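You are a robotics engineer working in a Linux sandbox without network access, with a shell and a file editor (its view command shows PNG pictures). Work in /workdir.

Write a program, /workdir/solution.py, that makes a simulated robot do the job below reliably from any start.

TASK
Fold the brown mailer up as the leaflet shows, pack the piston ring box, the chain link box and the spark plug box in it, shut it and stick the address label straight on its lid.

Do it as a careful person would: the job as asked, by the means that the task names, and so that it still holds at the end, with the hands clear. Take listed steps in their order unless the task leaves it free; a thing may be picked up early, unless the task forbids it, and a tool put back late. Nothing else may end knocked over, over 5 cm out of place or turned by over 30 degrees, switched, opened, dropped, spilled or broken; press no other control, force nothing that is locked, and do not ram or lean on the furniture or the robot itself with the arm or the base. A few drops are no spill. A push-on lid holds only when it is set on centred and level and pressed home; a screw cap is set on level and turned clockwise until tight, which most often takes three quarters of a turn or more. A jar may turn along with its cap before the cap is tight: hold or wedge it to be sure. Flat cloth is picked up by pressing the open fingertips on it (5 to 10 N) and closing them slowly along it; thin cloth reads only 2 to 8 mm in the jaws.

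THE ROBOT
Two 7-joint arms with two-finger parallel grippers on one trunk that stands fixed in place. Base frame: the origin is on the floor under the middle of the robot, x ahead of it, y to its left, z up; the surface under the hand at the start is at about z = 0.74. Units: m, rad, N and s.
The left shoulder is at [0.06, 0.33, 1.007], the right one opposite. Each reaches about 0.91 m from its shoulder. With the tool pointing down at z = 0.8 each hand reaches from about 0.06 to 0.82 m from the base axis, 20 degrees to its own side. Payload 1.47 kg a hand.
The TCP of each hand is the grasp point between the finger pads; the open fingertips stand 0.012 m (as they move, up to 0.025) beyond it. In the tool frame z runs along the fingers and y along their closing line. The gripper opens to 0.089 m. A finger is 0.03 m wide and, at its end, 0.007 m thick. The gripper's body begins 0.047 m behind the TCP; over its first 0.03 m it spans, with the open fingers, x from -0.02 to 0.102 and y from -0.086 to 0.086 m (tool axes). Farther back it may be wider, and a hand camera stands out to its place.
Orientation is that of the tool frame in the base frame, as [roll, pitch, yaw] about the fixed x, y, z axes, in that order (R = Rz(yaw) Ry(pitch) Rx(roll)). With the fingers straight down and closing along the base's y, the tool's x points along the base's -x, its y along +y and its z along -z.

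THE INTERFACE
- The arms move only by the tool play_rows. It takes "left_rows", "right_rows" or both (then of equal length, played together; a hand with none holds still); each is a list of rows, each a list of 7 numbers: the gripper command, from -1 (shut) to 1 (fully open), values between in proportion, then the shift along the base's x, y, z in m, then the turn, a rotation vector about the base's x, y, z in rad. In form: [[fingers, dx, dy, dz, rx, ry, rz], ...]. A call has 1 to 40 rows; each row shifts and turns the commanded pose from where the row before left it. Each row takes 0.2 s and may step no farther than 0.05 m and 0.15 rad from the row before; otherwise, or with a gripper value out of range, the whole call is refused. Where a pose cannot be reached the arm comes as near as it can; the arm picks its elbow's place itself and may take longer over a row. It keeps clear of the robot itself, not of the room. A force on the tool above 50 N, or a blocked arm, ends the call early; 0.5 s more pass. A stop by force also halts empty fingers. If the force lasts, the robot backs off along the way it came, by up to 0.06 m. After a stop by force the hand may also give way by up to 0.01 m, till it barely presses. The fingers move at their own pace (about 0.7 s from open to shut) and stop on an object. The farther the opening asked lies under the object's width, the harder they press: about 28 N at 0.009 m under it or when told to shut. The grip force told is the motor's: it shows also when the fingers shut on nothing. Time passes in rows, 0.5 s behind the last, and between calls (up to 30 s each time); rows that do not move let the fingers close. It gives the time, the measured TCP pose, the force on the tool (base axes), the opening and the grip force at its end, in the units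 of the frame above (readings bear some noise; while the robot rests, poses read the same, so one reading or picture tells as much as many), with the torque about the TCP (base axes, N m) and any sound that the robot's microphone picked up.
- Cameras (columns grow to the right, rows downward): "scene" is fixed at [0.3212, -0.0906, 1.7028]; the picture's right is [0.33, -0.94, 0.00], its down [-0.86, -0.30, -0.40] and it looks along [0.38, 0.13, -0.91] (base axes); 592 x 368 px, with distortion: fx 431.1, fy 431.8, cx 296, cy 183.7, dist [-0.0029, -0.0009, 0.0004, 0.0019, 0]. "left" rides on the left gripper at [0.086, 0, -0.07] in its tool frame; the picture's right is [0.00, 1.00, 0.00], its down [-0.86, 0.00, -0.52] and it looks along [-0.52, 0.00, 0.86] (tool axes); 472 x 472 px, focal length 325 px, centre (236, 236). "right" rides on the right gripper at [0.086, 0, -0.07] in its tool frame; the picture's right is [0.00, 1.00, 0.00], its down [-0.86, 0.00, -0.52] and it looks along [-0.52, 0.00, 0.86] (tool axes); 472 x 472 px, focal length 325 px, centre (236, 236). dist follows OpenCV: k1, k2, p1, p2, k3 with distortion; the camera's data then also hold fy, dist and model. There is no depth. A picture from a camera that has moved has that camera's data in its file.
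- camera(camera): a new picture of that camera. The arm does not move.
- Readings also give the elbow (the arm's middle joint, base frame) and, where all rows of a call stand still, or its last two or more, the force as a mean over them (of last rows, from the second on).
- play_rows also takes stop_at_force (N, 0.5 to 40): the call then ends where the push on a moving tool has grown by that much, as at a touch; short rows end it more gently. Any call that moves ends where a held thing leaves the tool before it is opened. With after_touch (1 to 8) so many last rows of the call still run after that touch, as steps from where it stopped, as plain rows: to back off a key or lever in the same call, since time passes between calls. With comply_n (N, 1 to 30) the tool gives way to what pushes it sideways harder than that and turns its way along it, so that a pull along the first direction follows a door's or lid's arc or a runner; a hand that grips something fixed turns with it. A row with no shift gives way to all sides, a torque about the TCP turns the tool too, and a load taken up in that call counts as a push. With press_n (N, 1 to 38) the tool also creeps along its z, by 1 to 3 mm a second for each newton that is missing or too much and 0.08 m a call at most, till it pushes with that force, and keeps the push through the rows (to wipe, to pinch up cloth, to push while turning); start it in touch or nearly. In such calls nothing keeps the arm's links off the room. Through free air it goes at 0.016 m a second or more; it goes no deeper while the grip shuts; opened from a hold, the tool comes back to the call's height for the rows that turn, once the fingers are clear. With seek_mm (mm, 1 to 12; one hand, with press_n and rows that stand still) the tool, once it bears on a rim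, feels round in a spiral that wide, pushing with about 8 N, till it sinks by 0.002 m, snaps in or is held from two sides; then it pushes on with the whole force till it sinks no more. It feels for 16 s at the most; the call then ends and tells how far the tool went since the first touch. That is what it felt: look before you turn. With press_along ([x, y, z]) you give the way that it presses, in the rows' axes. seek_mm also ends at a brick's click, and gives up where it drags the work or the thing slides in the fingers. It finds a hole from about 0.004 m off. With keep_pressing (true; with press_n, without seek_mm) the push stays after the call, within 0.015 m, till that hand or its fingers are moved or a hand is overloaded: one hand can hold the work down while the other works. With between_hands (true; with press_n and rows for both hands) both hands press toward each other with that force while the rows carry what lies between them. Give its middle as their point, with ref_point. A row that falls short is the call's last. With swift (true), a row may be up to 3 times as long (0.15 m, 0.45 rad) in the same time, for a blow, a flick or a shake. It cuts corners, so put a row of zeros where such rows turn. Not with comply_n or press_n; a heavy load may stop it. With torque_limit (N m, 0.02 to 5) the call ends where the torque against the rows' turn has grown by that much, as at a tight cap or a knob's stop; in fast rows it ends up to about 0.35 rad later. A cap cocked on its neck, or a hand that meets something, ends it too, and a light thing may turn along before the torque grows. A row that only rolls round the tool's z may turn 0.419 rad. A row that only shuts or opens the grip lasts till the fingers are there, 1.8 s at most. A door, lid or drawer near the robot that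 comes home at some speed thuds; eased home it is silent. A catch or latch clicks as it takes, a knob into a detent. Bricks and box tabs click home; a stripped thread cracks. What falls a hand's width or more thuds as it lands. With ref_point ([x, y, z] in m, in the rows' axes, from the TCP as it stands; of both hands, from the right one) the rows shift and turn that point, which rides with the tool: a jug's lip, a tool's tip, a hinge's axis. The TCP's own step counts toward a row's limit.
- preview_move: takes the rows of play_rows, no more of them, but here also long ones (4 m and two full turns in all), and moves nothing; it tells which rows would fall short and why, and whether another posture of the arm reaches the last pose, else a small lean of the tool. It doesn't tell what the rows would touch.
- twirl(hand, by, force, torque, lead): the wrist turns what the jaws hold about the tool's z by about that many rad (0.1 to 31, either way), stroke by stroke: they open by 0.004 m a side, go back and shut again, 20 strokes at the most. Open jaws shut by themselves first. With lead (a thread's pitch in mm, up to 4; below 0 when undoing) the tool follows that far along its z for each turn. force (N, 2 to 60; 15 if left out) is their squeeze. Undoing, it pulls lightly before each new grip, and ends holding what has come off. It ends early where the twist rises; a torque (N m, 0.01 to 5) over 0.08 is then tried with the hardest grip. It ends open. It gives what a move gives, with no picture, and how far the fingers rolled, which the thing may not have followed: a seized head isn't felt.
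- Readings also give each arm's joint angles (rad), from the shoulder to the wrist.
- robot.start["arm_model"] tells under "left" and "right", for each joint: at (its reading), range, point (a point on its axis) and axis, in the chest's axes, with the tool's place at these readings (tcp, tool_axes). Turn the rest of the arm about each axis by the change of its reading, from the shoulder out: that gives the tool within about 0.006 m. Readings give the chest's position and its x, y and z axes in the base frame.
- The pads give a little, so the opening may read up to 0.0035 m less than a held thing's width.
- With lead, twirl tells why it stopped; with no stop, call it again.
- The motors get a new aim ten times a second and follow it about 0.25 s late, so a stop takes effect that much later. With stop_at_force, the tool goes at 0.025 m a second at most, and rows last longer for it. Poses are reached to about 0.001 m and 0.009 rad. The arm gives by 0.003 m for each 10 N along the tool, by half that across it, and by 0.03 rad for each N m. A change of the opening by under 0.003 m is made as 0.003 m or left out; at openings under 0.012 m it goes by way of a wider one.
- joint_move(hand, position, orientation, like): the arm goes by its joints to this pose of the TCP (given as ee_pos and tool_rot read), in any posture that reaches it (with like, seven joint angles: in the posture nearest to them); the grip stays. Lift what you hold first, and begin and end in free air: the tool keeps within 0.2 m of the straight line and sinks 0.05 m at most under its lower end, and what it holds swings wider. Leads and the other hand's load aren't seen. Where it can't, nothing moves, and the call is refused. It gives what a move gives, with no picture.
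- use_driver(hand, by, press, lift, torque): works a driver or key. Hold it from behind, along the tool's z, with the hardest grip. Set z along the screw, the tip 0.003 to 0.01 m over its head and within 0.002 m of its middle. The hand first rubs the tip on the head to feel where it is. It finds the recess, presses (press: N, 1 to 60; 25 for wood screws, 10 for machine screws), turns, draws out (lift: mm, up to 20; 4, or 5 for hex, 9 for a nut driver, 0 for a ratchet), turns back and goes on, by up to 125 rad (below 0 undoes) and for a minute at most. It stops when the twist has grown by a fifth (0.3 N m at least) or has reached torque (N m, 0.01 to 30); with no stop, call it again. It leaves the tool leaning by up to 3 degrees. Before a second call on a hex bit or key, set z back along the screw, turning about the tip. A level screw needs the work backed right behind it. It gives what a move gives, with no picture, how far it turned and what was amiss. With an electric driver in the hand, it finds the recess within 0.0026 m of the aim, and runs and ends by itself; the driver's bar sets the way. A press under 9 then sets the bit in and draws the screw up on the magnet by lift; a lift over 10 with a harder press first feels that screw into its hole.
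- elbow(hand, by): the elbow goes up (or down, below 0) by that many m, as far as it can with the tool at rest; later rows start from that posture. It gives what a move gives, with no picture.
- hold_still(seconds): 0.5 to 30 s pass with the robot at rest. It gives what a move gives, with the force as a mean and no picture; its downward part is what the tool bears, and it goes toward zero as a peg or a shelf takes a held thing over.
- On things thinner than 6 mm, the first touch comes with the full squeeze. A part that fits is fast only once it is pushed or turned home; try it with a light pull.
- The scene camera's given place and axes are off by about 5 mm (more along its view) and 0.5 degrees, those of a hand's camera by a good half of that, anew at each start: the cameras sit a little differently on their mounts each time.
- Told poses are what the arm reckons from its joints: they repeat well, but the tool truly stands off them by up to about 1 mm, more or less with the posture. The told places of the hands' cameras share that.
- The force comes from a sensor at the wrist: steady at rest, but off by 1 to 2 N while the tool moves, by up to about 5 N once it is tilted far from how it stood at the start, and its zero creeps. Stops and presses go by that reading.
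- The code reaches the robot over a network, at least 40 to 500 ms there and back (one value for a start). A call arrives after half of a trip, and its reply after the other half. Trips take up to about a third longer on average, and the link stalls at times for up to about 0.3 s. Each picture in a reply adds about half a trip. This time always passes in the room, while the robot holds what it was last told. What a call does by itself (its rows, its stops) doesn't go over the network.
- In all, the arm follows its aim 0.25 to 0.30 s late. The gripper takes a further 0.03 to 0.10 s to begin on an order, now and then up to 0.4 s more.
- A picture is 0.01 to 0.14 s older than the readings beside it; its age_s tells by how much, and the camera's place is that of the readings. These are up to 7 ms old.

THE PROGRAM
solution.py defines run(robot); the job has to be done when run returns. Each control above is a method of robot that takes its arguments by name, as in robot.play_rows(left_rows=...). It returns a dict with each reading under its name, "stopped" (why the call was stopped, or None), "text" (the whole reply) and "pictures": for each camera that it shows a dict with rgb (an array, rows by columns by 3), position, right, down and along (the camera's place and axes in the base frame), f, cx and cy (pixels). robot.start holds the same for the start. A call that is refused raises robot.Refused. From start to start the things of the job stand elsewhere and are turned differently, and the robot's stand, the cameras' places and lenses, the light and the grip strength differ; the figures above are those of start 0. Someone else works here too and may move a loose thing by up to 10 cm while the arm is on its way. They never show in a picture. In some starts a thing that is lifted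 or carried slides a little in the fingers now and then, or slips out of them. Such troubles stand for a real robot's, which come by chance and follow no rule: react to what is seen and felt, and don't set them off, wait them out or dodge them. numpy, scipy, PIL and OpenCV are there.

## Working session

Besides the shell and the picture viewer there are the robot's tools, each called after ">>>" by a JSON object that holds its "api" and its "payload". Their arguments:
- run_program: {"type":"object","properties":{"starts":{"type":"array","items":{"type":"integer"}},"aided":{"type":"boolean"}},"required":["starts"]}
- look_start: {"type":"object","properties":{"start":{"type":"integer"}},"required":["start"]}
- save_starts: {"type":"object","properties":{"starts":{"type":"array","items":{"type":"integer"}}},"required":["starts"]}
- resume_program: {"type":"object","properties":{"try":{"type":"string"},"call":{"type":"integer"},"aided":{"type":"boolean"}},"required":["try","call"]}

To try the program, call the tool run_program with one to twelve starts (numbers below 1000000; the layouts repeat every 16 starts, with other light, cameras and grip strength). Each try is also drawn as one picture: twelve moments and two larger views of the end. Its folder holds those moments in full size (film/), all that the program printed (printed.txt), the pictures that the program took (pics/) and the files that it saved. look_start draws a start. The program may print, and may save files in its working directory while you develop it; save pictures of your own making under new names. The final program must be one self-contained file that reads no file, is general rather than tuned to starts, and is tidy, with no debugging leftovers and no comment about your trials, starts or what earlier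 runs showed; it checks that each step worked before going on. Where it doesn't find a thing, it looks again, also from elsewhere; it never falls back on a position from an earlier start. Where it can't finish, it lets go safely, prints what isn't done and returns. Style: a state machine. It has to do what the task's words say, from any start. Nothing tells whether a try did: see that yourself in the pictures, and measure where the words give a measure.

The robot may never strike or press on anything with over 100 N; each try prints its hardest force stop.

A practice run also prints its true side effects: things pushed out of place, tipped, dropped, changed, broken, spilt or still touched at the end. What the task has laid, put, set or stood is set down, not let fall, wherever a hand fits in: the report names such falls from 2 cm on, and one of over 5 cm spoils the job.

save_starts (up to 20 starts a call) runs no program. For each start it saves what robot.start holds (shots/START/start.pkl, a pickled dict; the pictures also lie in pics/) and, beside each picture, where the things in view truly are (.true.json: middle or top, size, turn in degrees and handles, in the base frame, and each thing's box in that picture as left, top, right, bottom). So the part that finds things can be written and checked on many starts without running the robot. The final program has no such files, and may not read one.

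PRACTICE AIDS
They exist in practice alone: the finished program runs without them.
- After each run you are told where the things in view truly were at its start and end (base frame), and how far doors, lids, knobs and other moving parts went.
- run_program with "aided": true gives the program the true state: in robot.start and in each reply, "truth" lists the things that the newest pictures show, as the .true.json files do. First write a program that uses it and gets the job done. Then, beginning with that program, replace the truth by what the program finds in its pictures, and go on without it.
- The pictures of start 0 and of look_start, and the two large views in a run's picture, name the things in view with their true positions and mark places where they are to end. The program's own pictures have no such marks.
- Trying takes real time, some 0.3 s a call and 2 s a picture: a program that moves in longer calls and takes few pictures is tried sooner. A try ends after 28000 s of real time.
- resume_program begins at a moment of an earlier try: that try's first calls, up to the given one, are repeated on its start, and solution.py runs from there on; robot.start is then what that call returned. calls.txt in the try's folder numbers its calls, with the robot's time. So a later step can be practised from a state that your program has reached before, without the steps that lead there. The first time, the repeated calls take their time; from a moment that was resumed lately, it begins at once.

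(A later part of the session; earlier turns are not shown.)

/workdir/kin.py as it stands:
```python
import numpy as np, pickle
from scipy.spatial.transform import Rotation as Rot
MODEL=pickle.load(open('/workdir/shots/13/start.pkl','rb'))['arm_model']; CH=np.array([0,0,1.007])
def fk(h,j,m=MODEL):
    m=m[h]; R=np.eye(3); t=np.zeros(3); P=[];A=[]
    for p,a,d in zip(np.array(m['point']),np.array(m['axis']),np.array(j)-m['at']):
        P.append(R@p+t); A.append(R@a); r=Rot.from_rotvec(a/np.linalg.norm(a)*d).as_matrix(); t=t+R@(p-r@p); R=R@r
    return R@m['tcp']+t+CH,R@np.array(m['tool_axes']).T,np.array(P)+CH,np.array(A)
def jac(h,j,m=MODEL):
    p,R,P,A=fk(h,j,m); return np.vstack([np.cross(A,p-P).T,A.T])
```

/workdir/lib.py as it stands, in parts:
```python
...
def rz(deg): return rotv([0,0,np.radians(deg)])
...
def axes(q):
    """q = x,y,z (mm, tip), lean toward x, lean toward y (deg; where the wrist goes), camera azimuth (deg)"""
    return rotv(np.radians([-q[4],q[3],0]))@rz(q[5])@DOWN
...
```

>>> {"api": "resume_program", "payload": {"try": "038_start13", "call": 24, "aided": true}}

```text
start 13: the program ran to its end; ended at 140 s after 31 calls; force stops 0; side effects: parcel is still touched; picture: runs/043_start13/film.png
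truly, at the start (base frame, m): brown mailer middle [0.459, -0.053, 0.741], turned -94.0 degrees; piston ring box middle [0.447, 0.264, 0.748], turned -10.0 degrees; brown mailer inside top [0.463, -0.053, 0.743], turned -94.0 degrees; chain link box middle [0.726, 0.177, 0.748], turned 61.0 degrees; spark plug box middle [0.581, 0.235, 0.75], turned -64.0 degrees; address label middle [0.638, -0.281, 0.815], turned -114.0 degrees; brown mailer right outer wall middle [0.45, -0.175, 0.741], turned to -0.0 degrees (shut 90.0, open 0.0); brown mailer right wall top middle [0.447, -0.21, 0.741], turned to 0.0 degrees (shut 90.0, open 0.0); brown mailer right front ear middle [0.367, -0.158, 0.741], turned to -0.0 degrees (shut 90.0, open 0.0); brown mailer right inner wall middle [0.445, -0.244, 0.741], turned to 0.0 degrees (shut 90.0, open 0.0); brown mailer right back ear middle [0.535, -0.17, 0.741], turned to 0.0 degrees (shut 90.0, open 0.0); brown mailer front wall middle [0.374, -0.047, 0.741], turned to 0.0 degrees (shut 90.0, open 0.0); brown mailer left inner wall middle [0.473, 0.138, 0.741], turned to 0.0 degrees (shut 90.0, open 0.0); new cylinder barrel middle [0.44, 0.428, 0.778], turned -90.0 degrees; brown mailer back wall middle [0.544, -0.059, 0.741], turned to -0.0 degrees (shut 90.0, open 0.0); brown mailer left wall top middle [0.47, 0.104, 0.741], turned to 0.0 degrees (shut 90.0, open 0.0)
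truly, at the end (base frame, m): brown mailer middle [0.452, -0.051, 0.741], turned -94.0 degrees; piston ring box middle [0.447, 0.264, 0.748], turned -10.0 degrees; brown mailer inside top [0.456, -0.052, 0.743], turned -94.0 degrees; chain link box middle [0.726, 0.177, 0.748], turned 61.0 degrees; spark plug box middle [0.581, 0.235, 0.75], turned -64.0 degrees; address label middle [0.638, -0.281, 0.815], turned -114.0 degrees; brown mailer front wall middle [0.395, -0.048, 0.773], turned to 84.8 degrees (shut 90.0, open 0.0); brown mailer right lid wing middle [0.538, -0.16, 0.847], turned to 0.8 degrees (shut 90.0, open 0.0); brown mailer back wall middle [0.51, -0.055, 0.773], turned to 82.6 degrees (shut 90.0, open 0.0); brown mailer left front ear middle [0.399, 0.063, 0.771], turned to -8.0 degrees (shut 90.0, open 0.0); brown mailer right front ear middle [0.385, -0.158, 0.771], turned to -8.0 degrees (shut 90.0, open 0.0); brown mailer right back ear middle [0.508, -0.166, 0.771], turned to -13.8 degrees (shut 90.0, open 0.0); brown mailer left outer wall middle [0.46, 0.071, 0.742], turned to 0.1 degrees (shut 90.0, open 0.0); brown mailer right outer wall middle [0.444, -0.174, 0.742], turned to 0.0 degrees (shut 90.0, open 0.0); brown mailer left back ear middle [0.523, 0.055, 0.771], turned to -13.8 degrees (shut 90.0, open 0.0); brown mailer lid middle [0.545, -0.057, 0.846], turned to -28.8 degrees (shut 90.0, open 0.0)
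truly, parts that move: brown mailer right outer wall turns from 90 (shut) to 0 (open) degrees: -0 at the start, -0 to 0.2 on the way, 0 at the end; brown mailer right wall top turns from 90 (shut) to 0 (open) degrees: 0 at the start, 0 to 0 on the way, -0 at the end; brown mailer right front ear turns from 90 (shut) to 0 (open) degrees: -0 at the start, -8 to -0 on the way, -8 at the end; brown mailer right inner wall turns from 90 (shut) to 0 (open) degrees: 0 at the start, 0 to 0 on the way, 0 at the end; brown mailer right back ear turns from 90 (shut) to 0 (open) degrees: 0 at the start, -29.6 to 0.2 on the way, -13.8 at the end; brown mailer front wall turns from 90 (shut) to 0 (open) degrees: 0 at the start, 0 to 84.9 on the way, 84.8 at the end; brown mailer left inner wall turns from 90 (shut) to 0 (open) degrees: 0 at the start, 0 to 0 on the way, 0 at the end; brown mailer back wall turns from 90 (shut) to 0 (open) degrees: -0 at the start, -0 to 147.5 on the way, 82.6 at the end
hold t76 L[-1 -27 4|0 -0 20|g0] R[110 235 100|-0 0 0|g0] M 0 0 1 y0 t0 | FW=85 LFE=-8 RFE=-8
pry 0:8.0 5:5.7 12:5.9 20:5.4 30:4.8 40:4.6 50:5.9 60:0.4 t97 L[-1 -28 4|-1 -1 22|g0] R[97 141 133|0 0 0|g0] M 0 0 1 y-1 t0 | BW=11 FW=85 LFE=-8 LID=13 RFE=-8
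rel t100 L[-1 -28 4|-1 -2 22|g0] R[105 284 131|-0 0 0|g0] M 0 0 1 y-1 t0 | BW=11 FW=85 LFE=-8 LID=13 RFE=-8
eng t104 L[-1 -28 4|-1 -1 21|g0] R[35 294 5|0 -0 0|g0] M 0 0 1 y-1 t0 | BW=11 FW=85 LFE=-8 LID=-2 RFE=-8
40 t108 L[-1 -28 4|-1 -2 22|g0] R[35 240 111|1 3 1|g0] M 0 0 1 y-1 t0 | BW=34 FW=85 LFE=-8 LID=8 RFE=-8 TF=2
p t116 L[-1 -28 4|-1 -1 22|g0] R[30 52 51|1 2 1|g0] M 0 0 1 y-1 t0 | BW=97 FW=85 LFE=-8 LID=5 RFE=-8 TF=1
tr t117 L[-1 -28 4|-1 -1 22|g0] R[30 45 49|1 3 0|g0] M 0 -1 2 y-1 t0 | BW=104 FW=85 LFE=-8 LID=4 RFE=-8 TF=1
tr t118 L[-1 -28 4|-1 -2 22|g0] R[30 38 47|0 6 2|g0] M 0 -1 1 y-1 t0 | BW=112 FW=85 LFE=-8 LID=-8 RFE=-8 TF=1
tr t120 L[-1 -28 4|-1 -2 22|g0] R[30 31 44|1 9 5|g0] M 0 -1 1 y-1 t0 | BW=120 FW=85 LFE=-8 LID=-21 RFE=-8 TF=1
   close 7 [ -1 -28   4  -1  -9 -90] [29 15 31  0 35  0]
tr t121 L[-1 -28 5|-1 -2 22|g0] R[30 21 36|1 8 8|g0] M 0 -1 1 y-1 t0 | BW=135 FW=85 LFE=-8 LID=-46 RFE=-8 TF=1
tr t122 L[-1 -28 5|-2 -3 22|g0] R[30 19 34|1 10 15|g0] M 0 -1 1 y-1 t0 | BW=137 FW=85 LBE=-4 LFE=-8 LID=-50 RBE=-4 RFE=-8 TF=1
tr t123 L[-1 -28 5|-2 -4 23|g0] R[30 17 31|3 12 24|g0] M 0 -1 1 y-1 t0 | BW=142 FW=85 LBE=-4 LFE=-8 LID=-56 RBE=-13 RFE=-8 TF=1
   close 7 [ -1 -28   5  -1 -10 -90] [30  2 11  0 35  0]
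tr t124 L[-1 -28 5|-2 -5 23|g0] R[30 16 29|2 14 28|g0] M 0 -1 1 y-1 t0 | BW=145 FW=85 LBE=-4 LFE=-8 LID=-59 RBE=-21 RFE=-8 TF=1
rel t137 L[-1 -28 4|-1 -2 21|g0] R[30 75 44|-1 -0 -0|g0] M 0 -1 1 y-1 t0 | BW=92 FW=85 LBE=-4 LFE=-8 LID=-29 RBE=-14 RFE=-8 TF=1
away t139 L[-1 -28 4|-1 -2 22|g0] R[149 129 90|-0 -1 -0|g0] M 0 -1 1 y-1 t0 | BW=83 FW=85 LBE=-14 LFE=-8 LID=-29 RBE=-14 RFE=-8 TF=1
```

```bash
cd /workdir
cat >> kin.py <<'EOF'
from scipy.optimize import least_squares
def ik(h,p,R,j0,sw=None):
    rg=np.array(MODEL[h]['range']); sh=np.array(MODEL[h]['point'][0])+CH
    def res(j):
        q,Q,P,A=fk(h,j); r=np.r_[(q-p)*5,Rot.from_matrix(Q@R.T).as_rotvec()]
        return np.r_[r,0.5*(swivel(P)-sw)] if sw is not None else r
    o=least_squares(res,np.clip(j0,rg[:,0]-2,rg[:,1]+2),method='trf',max_nfev=40); return o.x,np.linalg.norm(o.fun)
def swivel(P):
    u=P[5]-P[0]; u/=np.linalg.norm(u); e=P[3]-P[0]; up=np.array([0,0,1.]); up-=up@u*u; up/=np.linalg.norm(up); return np.arctan2(e@np.cross(up,u),e@up)
def scan(h,q,c=(0.46,-0.05),sws=(-60,-40,-20,0,20,40,60)):
    from lib import axes,rz
    M=rz(-90); R=M@axes(q); p=np.r_[c,0.74]+M@np.array(q[:3])/1000-R[:,2]*0.0245; sg=1 if h=='left' else -1
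    a=-sg*np.arctan2(p[1]-0.33*sg,p[0]-0.06); j0=np.array([a,0.3,0,1.8,0,1.0,a+sg*np.radians(q[5]-90)]); j0,_=ik(h,p,R,j0,0.); out=[]
    for s in sws:
        j,e=ik(h,p,R,j0,np.radians(s)); out.append(f'{s}:'+('  x  ' if e>0.01 else f'{j[6]:.2f}'+('' if abs(j[4])<2.5 and j[3]<3.1 and j[5]>-1.6 else '!')))
    print(h,q,' '.join(out),'| J',np.round(j0,2))
EOF
cat > tmp/k.py <<'EOF'
import sys; sys.path.insert(0,'/workdir')
from kin import *
for c in((0.335,0.0),(0.46,-0.05),(0.485,0)):
  print(c)
  for q in([122,88,18,45,0,270],[122,88,18,45,0,240],[114,44,18,45,-5,270],[135,0,110,25,0,270],[177,0,0,0,0,270],[40,-130,0,0,0,270],[20,-10,3,20,0,270]): scan('right',q,c)
EOF
python3 tmp/k.py
```

```text
(0.335, 0.0)
right [122, 88, 18, 45, 0, 270] -60:-2.64 -40:-3.51 -20:-3.99 0:-4.14 20:-4.18 40:-4.17 60:-4.12 | J [ 0.19  0.24  0.    2.49  1.35  0.79 -4.14]
right [122, 88, 18, 45, 0, 240] -60:-2.11 -40:-2.99 -20:-3.47 0:-3.61 20:-3.66 40:-3.65 60:-3.60 | J [ 0.19  0.24  0.    2.49  1.35  0.79 -3.61]
right [114, 44, 18, 45, -5, 270] -60:-5.45 -40:-4.01 -20:-4.29 0:-4.32 20:-4.30 40:-4.24 60:-4.15 | J [ 0.27  0.12  0.    2.67  1.59  0.72 -4.32]
right [135, 0, 110, 25, 0, 270] -60:-2.13 -40:-2.44 -20:-2.86 0:-3.24 20:-3.48 40:-3.62 60:-3.70 | J [ 0.41 -0.43 -0.    2.81  0.66  0.68 -3.24]
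right [177, 0, 0, 0, 0, 270] -60:-1.73 -40:-1.84 -20:-2.08 0:-2.63 20:-3.18 40:-3.43 60:-3.54 | J [ 0.51 -0.04 -0.    2.81 -0.    0.37 -2.63]
right [40, -130, 0, 0, 0, 270] -60:-1.13 -40:-1.24 -20:-1.49 0:-2.03 20:-2.58 40:-2.83 60:-2.94 | J [ 1.11 -0.01 -0.01  2.77 -0.    0.38 -2.03]
right [20, -10, 3, 20, 0, 270] -60:-4.34 -40:-1.57 -20:-2.10 0:-3.30 20:-3.48 40:-3.51 60:-3.49 | J [ 0.88  0.15  0.    2.6   1.08  0.25 -3.3 ]
(0.46, -0.05)
right [122, 88, 18, 45, 0, 270] -60:-2.93 -40:-3.39 -20:-3.78 0:-3.98 20:-4.07 40:-4.10 60:-4.08 | J [ 0.01  0.51 -0.    2.07  1.09  0.92 -3.98]
right [122, 88, 18, 45, 0, 240] -60:-2.40 -40:-2.87 -20:-3.25 0:-3.45 20:-3.55 40:-3.58 60:-3.56 | J [ 0.01  0.51 -0.    2.07  1.09  0.92 -3.45]
right [114, 44, 18, 45, -5, 270] -60:-2.84 -40:-3.54 -20:-3.99 0:-4.16 20:-4.22 40:-4.22 60:-4.18 | J [ 0.06  0.37  0.    2.29  1.27  0.82 -4.16]
right [135, 0, 110, 25, 0, 270] -60:-2.39 -40:-2.69 -20:-3.09 0:-3.45 20:-3.67 40:-3.81 60:-3.88 | J [ 0.16 -0.04 -0.    2.43  0.63  0.79 -3.45]
right [177, 0, 0, 0, 0, 270] -60:-2.04 -40:-2.16 -20:-2.41 0:-2.89 20:-3.37 40:-3.62 60:-3.74 | J [ 0.25  0.21  0.    2.46 -0.    0.47 -2.89]
right [40, -130, 0, 0, 0, 270] -60:-1.53 -40:-1.64 -20:-1.89 0:-2.41 20:-2.94 40:-3.19 60:-3.30 | J [ 0.73  0.09  0.    2.65 -0.    0.41 -2.41]
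right [20, -10, 3, 20, 0, 270] -60:-1.92 -40:-2.12 -20:-2.71 0:-3.35 20:-3.59 40:-3.67 60:-3.68 | J [ 0.52  0.3   0.    2.36  0.81  0.42 -3.35]
(0.485, 0)
right [122, 88, 18, 45, 0, 270] -60:-2.86 -40:-3.33 -20:-3.71 0:-3.90 20:-3.98 40:-4.00 60:-3.97 | J [ 0.12  0.57 -0.    1.97  1.13  0.89 -3.9 ]
right [122, 88, 18, 45, 0, 240] -60:-2.33 -40:-2.81 -20:-3.19 0:-3.38 20:-3.46 40:-3.48 60:-3.44 | J [ 0.12  0.57 -0.    1.97  1.13  0.89 -3.38]
right [114, 44, 18, 45, -5, 270] -60:-2.72 -40:-3.48 -20:-3.94 0:-4.09 20:-4.13 40:-4.12 60:-4.06 | J [ 0.17  0.44 -0.    2.19  1.32  0.78 -4.09]
right [135, 0, 110, 25, 0, 270] -60:-2.29 -40:-2.58 -20:-2.99 0:-3.35 20:-3.57 40:-3.70 60:-3.76 | J [ 0.26  0.06  0.    2.32  0.64  0.75 -3.35]
right [177, 0, 0, 0, 0, 270] -60:-1.98 -40:-2.10 -20:-2.35 0:-2.80 20:-3.24 40:-3.49 60:-3.61 | J [ 0.35  0.31  0.    2.32 -0.    0.52 -2.8 ]
right [40, -130, 0, 0, 0, 270] -60:-1.51 -40:-1.63 -20:-1.88 0:-2.36 20:-2.85 40:-3.10 60:-3.22 | J [ 0.78  0.22  0.    2.46 -0.    0.47 -2.36]
right [20, -10, 3, 20, 0, 270] -60:-1.89 -40:-2.09 -20:-2.62 0:-3.22 20:-3.46 40:-3.55 60:-3.57 | J [ 0.58  0.41  0.    2.2   0.73  0.44 -3.22]
```

```bash
cd /workdir && ls && cat lib.py && cat steps.py && cat e.py && cat mk.sh last.sh
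```

```text
clr.py
e.py
geo.py
kin.py
last.sh
lib.py
mk.sh
mont.py
pics
runs
shots
solution.py
start0
steps.py
tmp
import re
import numpy as np
from scipy.spatial.transform import Rotation as Rot
np.set_printoptions(precision=4,suppress=True,linewidth=200)
def unit(v): v=np.array(v,float); return v/np.linalg.norm(v)
def rotv(v): return Rot.from_rotvec(v).as_matrix()
def rz(deg): return rotv([0,0,np.radians(deg)])
def rx(deg): return rotv([np.radians(deg),0,0])
def ry(deg): return rotv([0,np.radians(deg),0])
TIP=24.5
DOWN=np.diag([1.,-1,-1])
def axes(q):
    """q = x,y,z (mm, tip), lean toward x, lean toward y (deg; where the wrist goes), camera azimuth (deg)"""
    return rotv(np.radians([-q[4],q[3],0]))@rz(q[5])@DOWN
def short(gap):
    """how far the fingertips stand behind the shut tip at this opening (mm)"""
    q=np.arccos((max(gap,1.6)/2-9.0)/55.0)
    return 55.0*np.sin(np.arccos(-8.2/55))-55.0*np.sin(q)
def grip_of(gap): return -1. if gap<=0 else min(1.,gap/44.45-1)
def hull(gap):
    g=gap/2; B=[((-15,15),(-g-13,g+13),(0,36)),((-15,15),(-g-21,g+21),(36,50)),((-15,15),(-g-33,g+33),(50,67)),((-20,20),(-50-.8*g,50+.8*g),(74,105)),((-40,40),(-50,50),(102,175)),((-55,-30),(-25,25),(110,165)),((62,108),(-23,23),(76,125)),((30,70),(-15,15),(105,135)),((-45,45),(-45,45),(175,300))]
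    B=np.array(B,float)*np.array([1,1,-1])[:,None]; B.sort(-1); P=[]
    for b in B:
        G=np.stack(np.meshgrid(*[np.linspace(a,c,int((c-a)/15)+2) for a,c in b],indexing='ij'),-1); m=np.ones(G.shape[:3],bool); m[1:-1,1:-1,1:-1]=False; P.append(G[m])
    return B,np.vstack(P)
def apart(q1,g1,q2,g2):
    B,_=hull(g1); _,P=hull(g2); L=(P@axes(q2).T+q2[:3]-q1[:3])@axes(q1)
    return np.linalg.norm(np.maximum(0,np.maximum(B[None,:,:,0]-L[:,None],L[:,None]-B[None,:,:,1])),axis=-1).min()
class Bot:
    lax=False; resume=True; verbose=False
    def __init__(s,robot):
        s.robot=robot; s.r=robot.start; s.q={}; s.g={}
        s.truth={}; s.note(s.r); s.c=np.zeros(3); s.yaw=0.; s.M=np.eye(3)
        for h in('left','right'):
            s.sync(h); gap=s.r[h+'_finger_gap']; s.g[h]=-1 if gap<0.006 else min(1,gap/0.0445-1)
    def note(s,r):
        for t in r.get('truth') or []: s.truth[t['name'].replace('brown mailer ','')]=t
    def meas(s,h):
        p=np.array(s.r[h+'_ee_pos']); R=Rot.from_euler('xyz',s.r[h+'_tool_rot']).as_matrix()
        sg=1 if h=='left' else -1
        tip=s.M.T@((p-s.c)*1000+R[:,2]*TIP); R=s.M.T@R
        u=-R[:,2]; n=np.hypot(u[0],u[1]); lean=np.degrees(np.arctan2(n,u[2]))*u[:2]/max(n,1e-9)
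        x=rotv(np.radians([-lean[1],lean[0],0])).T@R[:,0]; az=np.degrees(np.arctan2(x[1],x[0]))
        if h in s.q: ref=s.q[h][5]
        else: ref=np.degrees(np.arctan2(p[1]-0.33*sg,p[0]-0.06)+sg*s.r[h+'_joint angles'][6])-s.yaw
        return np.r_[tip,lean,ref+(az-ref+180)%360-180]
    def sync(s,h): s.q[h]=s.meas(h)
    def tcp(s,q):
        R=s.M@axes(q); return s.c+s.M@(np.array(q[:3])/1000)-R[:,2]*TIP/1000,R
    def F(s,h): return s.M.T@np.array(s.r[h+'_ft_force'])
    def take(s,r):
        s.r=r; s.note(r)
        if r.get('stopped') and 'as was asked' not in r['stopped']: print('   STOPPED',r['stopped'][:90]); 'held thing' in r['stopped'] or s.show('stop'); assert s.lax or 'held thing' in r['stopped']
        for l in r['text'].split('\n'):
            if 'reach' in l or 'sound' in l or 'click' in l or 'heard' in l: print('   !!',l[:200])
        return r
    def pic(s,*cs):
        for c in cs: r=s.robot.camera(camera=c); s.note(r)
        return r['pictures'][c]
    def rows(s,q0,qs,gs):
        p,R=s.tcp(q0); rows=[]
        for q,g in zip(qs,gs):
            p1,R1=s.tcp(q); d=np.round(p1-p,4); e=np.round(Rot.from_matrix(R1@R.T).as_rotvec(),3); p=p+d; R=rotv(e)@R
            rows.append([float(g),*map(float,d),*map(float,e)])
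        return rows
    def play(s,paths,v=30,w=0.1,still=0,grip={},gaps=None,**kw):
        hs=list(paths); cur={h:s.q[h] for h in hs}; seq={h:[] for h in hs}; gs={h:[] for h in hs}
        for h in grip: s.g[h]=grip_of(grip[h])
        for i in range(len(paths[hs[0]])):
            d={h:np.array(paths[h][i],float)-cur[h] for h in hs}
            n=int(np.ceil(max(max(np.linalg.norm(d[h][:3])/v,np.radians(np.linalg.norm(d[h][3:5])+abs(d[h][5]))/w,1e-3) for h in hs)))
            for h in hs:
                g1=grip_of(gaps[i]) if gaps else s.g[h]; gs[h]+=list(np.linspace(s.g[h],g1,n+1)[1:]); s.g[h]=g1
                seq[h]+=[cur[h]+d[h]*(k+1)/n for k in range(n)]; cur[h]=seq[h][-1]
        for h in hs: seq[h]+=[cur[h]]*still; gs[h]+=[s.g[h]]*still
        a=0; N=len(seq[hs[0]])
        for i in range(N-1,-1,-2):
            Q={h:(seq[h][i],(gs[h][i]+1)*44.45) if h in hs else (s.meas(h),(s.g[h]+1)*44.45) for h in s.q}; d=apart(*Q['left'],*Q['right'])
            assert d>1,('hands meet',Q)
            if d<8: print('   close',round(d),*[np.round(Q[h][0]).astype(int) for h in Q]); break
        while a<N:
            r=s.take(s.robot.play_rows(**{h+'_rows':s.rows(s.q[h],seq[h][a:a+40],gs[h][a:a+40]) for h in hs},**kw))
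            why=r.get('stopped') or ''
            if 'held thing' in why and s.resume:
                a+=int(re.search(r'row (\d+)',why).group(1))-1
                for h in s.q:
                    q=s.q[h]; s.sync(h)
                    if h not in hs and np.linalg.norm(q[:3]-s.q[h][:3])>2:
                        s.robot.play_rows(**{h+'_rows':s.rows(s.q[h],[(s.q[h]+q)/2,q,q],[s.g[h]]*3)}); s.q[h]=q
                continue
            if 'as was asked' in why:
                for h in hs:
                    S=np.array([s.q[h]]+seq[h][a:a+40]); m=s.meas(h)[:3]; D=S[1:]-S[:-1]
                    t=np.clip(((m-S[:-1,:3])*D[:,:3]).sum(1)/np.maximum((D[:,:3]**2).sum(1),1e-9),0,1)
                    Q=S[:-1]+t[:,None]*D; s.q[h]=Q[np.argmin(np.linalg.norm(Q[:,:3]-m,axis=1))]
                return r
            if why or 'out of reach' in r['text']:
                for h in s.q: s.sync(h)
                return r
            a=min(a+40,N)
            for h in hs: s.q[h]=seq[h][a-1]
        return r
    def go(s,h,*poses,g=None,**kw): return s.play({h:list(poses)},grip={} if g is None else {h:g},**kw)
    def by(s,h,*d,**kw): return s.go(h,s.q[h]+np.r_[d,np.zeros(6-len(d))],**kw)
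    def press(s,h,n,rows=6,**kw):
        r=s.take(s.robot.play_rows(**{h+'_rows':[[float(s.g[h]),0,0,0,0,0,0]]*rows},press_n=n,**kw)); s.sync(h); return r
    def hold(s,h,x,y,lx,ly,az,n=25,side=(0,0),z=3):
        z+=4.8*np.sin(np.radians(np.hypot(lx,ly)))
        s.go(h,[x,y,z+20,lx,ly,az],w=0.14); s.go(h,[x,y,z+5,lx,ly,az],v=10,still=1); F0=s.F(h)
        k=0.7*n; s.go(h,[*(np.array([x,y,z-1-0.45*k])-0.33*k*s.radial(h,(x,y))-0.5*np.r_[side,0]),lx,ly,az],v=3,still=1)
        for i in range(8):
            e=s.F(h)-F0-np.array([*side,n])
            if abs(e[2])<2.5 and np.hypot(*e[:2])<3: break
            s.by(h,*np.clip(e*[0.7,0.7,0.4],-6,6),v=5,still=1)
    def posture(s,h,q):
        p,R=s.tcp(q); sg=1 if h=='left' else -1; a=-sg*np.arctan2(p[1]-0.33*sg,p[0]-0.06)
        j7=a+sg*np.radians(q[5]+s.yaw)
        s.take(s.robot.joint_move(hand=h,position=list(map(float,p)),orientation=list(map(float,Rot.from_matrix(R).as_euler('xyz'))),like=[float(a),0.3,0,1.8,0,1.0,float(j7)])); s.q[h]=np.array(q,float); s.sync(h)
        print(h,np.round(s.r[h+'_joint angles'],2))
    def unhold(s,h,up=25):
        m=s.meas(h); m[3:]=s.q[h][3:]
        s.go(h,m+[0,0,1,0,0,0],v=4); s.by(h,0,0,up,v=15,still=1); s.sync(h)
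    def radial(s,h,p):
        u=s.M.T@(np.array([0.06,0.33 if h=='left' else -0.33,0])-s.c)*1000; u=np.array(p[:2])-u[:2]; return np.r_[u/np.linalg.norm(u),0]
    def give(s,h,p):
        r=s.radial(h,p); t=np.array([-r[1],r[0],0]); z=np.array([0,0,1.]); o=np.outer
        return 0.55*o(r,r)+0.65*o(t,t)+0.5*o(z,z)+0.33*o(r,z)+0.33*o(z,r)
    def pry(s,h,p,d,az,r,n,angles,release=True,m=None,tilt=0):
        m=np.array([*(d if m is None else m),0.]); p=np.array([*p,0.]); d=np.array([*d,0.]); z=np.array([0,0,1.]); G=s.give(h,p)
        cs=lambda k:(np.cos(np.radians(k)),np.sin(np.radians(k)))
        want=lambda k:-n*(d+(d@m)*(m*(cs(k)[0]-1)-z*cs(k)[1]))
        def pose(k,corr):
            t=p+r*(1-cs(k)[0])*m+r*cs(k)[1]*z-15*d-G@want(k)+corr; t[2]=min(t[2]-0.5,1.3*r*cs(k)[1]-0.3)
            return [*t,tilt*k/angles[-1],0,az]
        s.go(h,[*(p-25*d+12*z),0,0,az],w=0.14); s.go(h,[*(p-25*d+5*z),0,0,az],v=8,still=1); F0=s.F(h); corr=np.zeros(3); log=[]
        s.go(h,[*(p-25*d-0.3*z),0,0,az],[*(p-17*d-0.8*z),0,0,az],pose(0,corr),v=3,still=1)
        def fix(k):
            F=s.F(h)-F0; w=m*cs(k)[1]+z*cs(k)[0]; e=F-want(k); e-=(e@w)*w; P=F@want(k)/n; log.append(f'{k}:{P:.1f}'); s.verbose and s.show(log[-1])
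            c=0.8*G@e; corr[:]+=c*min(1,4/max(np.linalg.norm(c),1e-6)); return P
        for i in range(5):
            if fix(0)>0.8*n: break
            corr[2]=0; s.go(h,pose(0,corr),v=3,still=1)
        for a0,a1 in zip(angles,angles[1:]):
            s.go(h,*[pose(k,corr) for k in np.linspace(a0,a1,int(np.radians(a1-a0)*r/3.5)+2)],v=5)
            if fix(a1)<0.25*n: break
        s.show('pry '+' '.join(log))
        if release: s.go(h,[*(p-25*d)[:2],*s.q[h][2:]],v=15)
    def track(s,h,*poses,v=8,gain=1.,tag=None,most=25):
        off=s.q[h][:3]-s.meas(h)[:3]
        for q in poses:
            q=np.array(q,float); s.go(h,q+np.r_[off,0,0,0],v=v); off+=gain*(q[:3]-s.meas(h)[:3]); off*=min(1,most/max(np.linalg.norm(off),1e-6))
            if tag: s.show(tag)
    def wait(s,t): return s.take(s.robot.hold_still(seconds=t))
    def reframe(s,c,yaw):
        M=rz(yaw); c=np.array(c,float)
        for h in s.q:
            q=s.q[h]; s.q[h]=np.r_[M.T@(s.M@q[:3]+(s.c-c)*1000),(M.T@s.M)[:2,:2]@q[3:5],q[5]+s.yaw-yaw]
        s.c,s.yaw,s.M=c,yaw,M
    def box(s):
        t=s.truth['brown mailer']; s.reframe([*t['centre'][:2],0.74],t['yaw'])
    def show(s,tag='',only=None):
        ang={k:t['now'] for k,t in s.truth.items() if 'now' in t and (abs(t['now'])>=1)}
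        m=s.truth['brown mailer']
        sh=lambda k:''.join(w[0] for w in k.split()).upper() if k!='lid' else 'LID'
        f=lambda v:' '.join(f'{x:.1f}' for x in v)
        mc=s.M.T@(np.array(m['centre'])-s.c)*1000
        f=lambda v:' '.join(f'{x:.0f}' for x in v); H=lambda h:f"{h[0].upper()}[{f(s.meas(h)[:3])}|{f(s.F(h))}|g{s.r[h+'_finger_gap']*1000:.0f}]"
        print(f"{tag} t{s.r['t']:.0f} {H('left')} {H('right')} M {mc[0]:.0f} {mc[1]:.0f} {mc[2]:.0f} y{m['yaw']-s.yaw:.0f} t{m['tilt']} |",' '.join(f'{sh(k)}={a:.0f}' for k,a in sorted(ang.items())))
# camera azimuths in the mailer frame (mailer yaw -90): 90 = away from robot, 180 = left, 0 = right;
# toward the robot: 270 for the right hand, -90 for the left hand
def S(a): return np.sin(np.radians(a))
def C(a): return np.cos(np.radians(a))
def front(b):
    b.play({'left':[[-60,30,150,-25,10,180]],'right':[[120,-140,150,0,0,270]]},v=45,w=0.14,grip={'left':0,'right':0})
    b.hold('left',20,36,-25,10,180,32,(0,5))
    b.pry('right',(40,-115),(0,1),270,61,13,[0,10,22,40,60])
    at=lambda y,z:[40,y-15,z,0,0,270]
    b.go('right',at(-122,1),v=12); b.go('right',at(-106,1),at(-101,12),at(-91,24),at(-58,30),at(-25,38),at(-19,30),at(-17,24),v=7)
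    b.wait(8); b.show('fw'); b.go('right',at(-30,38),at(-75,40),at(-75,90),[120,-75,100,0,0,270],v=20)
def back1(b):
    b.unhold('left',90)
    b.play({'left':[[-110,10,110,0,0,150],[-110,0,110,0,-8,-90]],'right':[[170,30,130,0,0,270],[170,150,130,0,0,70]]},v=45,w=0.14); b.box()
    b.go('left',[-10,-25,100,0,-8,-90])
    b.posture('right',[110,235,100,0,0,70])
def back1b(b):
    b.hold('left',0,-26,0,-8,-90,22); b.show('hold')
    b.pry('right',(93,209.5),(-0.345,-0.939),70,157,5.7,[0,5,12,20,30,40,50,60,70],m=(0,-1),tilt=14,release=False)
    b.go('right',[105,160,140,14,0,70],[105,215,125,10,0,70],[105,285,130,10,0,70],v=15); b.show('rel')
def back2(b):
    face=lambda r,a,ly:[30,54+r*C(a)+1.5*S(a)+4.8*C(ly),1.5+r*S(a)-1.5*C(a)-4.8*S(ly),0,ly,0]
    edge=lambda a,h,lx:[35,54+223*C(a)+15+1.5*S(a),1.5+223*S(a)-h,lx,0,90]
    b.go('right',[35,296,130,15,0,80],[35,295,5,15,0,90],v=20); b.show('eng')
    b.go('right',edge(12,43,15),edge(16,40,15),edge(20,37,15),edge(25,34,15),edge(32,31,12),edge(40,35,10),v=8); b.show(40)
    b.go('right',edge(55,50,5),edge(70,60,0),edge(88,62,0),[30,50,130,0,15,70],[30,52,85,0,30,30],face(52,97,35),v=14); b.show('p')
    b.track('right',*[face(52,a,35) for a in(107,117,127,137,145,150,150)],tag='tr')
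    b.wait(8); b.go('right',face(52,135,35),face(52,110,35),face(50,90,40),face(50,70,45),v=6); b.show('rel'); b.go('right',[150,130,90,20,40,0],v=15); b.show('away'); b.pic('scene')
def run(robot):
    b=Bot(robot); b.box()
    back1b(b); back2(b)
#!/bin/bash
cat "$@" > /workdir/solution.py
#!/bin/bash
d=$(ls -dt /workdir/runs/*/ | head -1); echo $d; grep -v '^\.$' $d/printed.txt | grep -v '^$' | tail -${1:-100}
```

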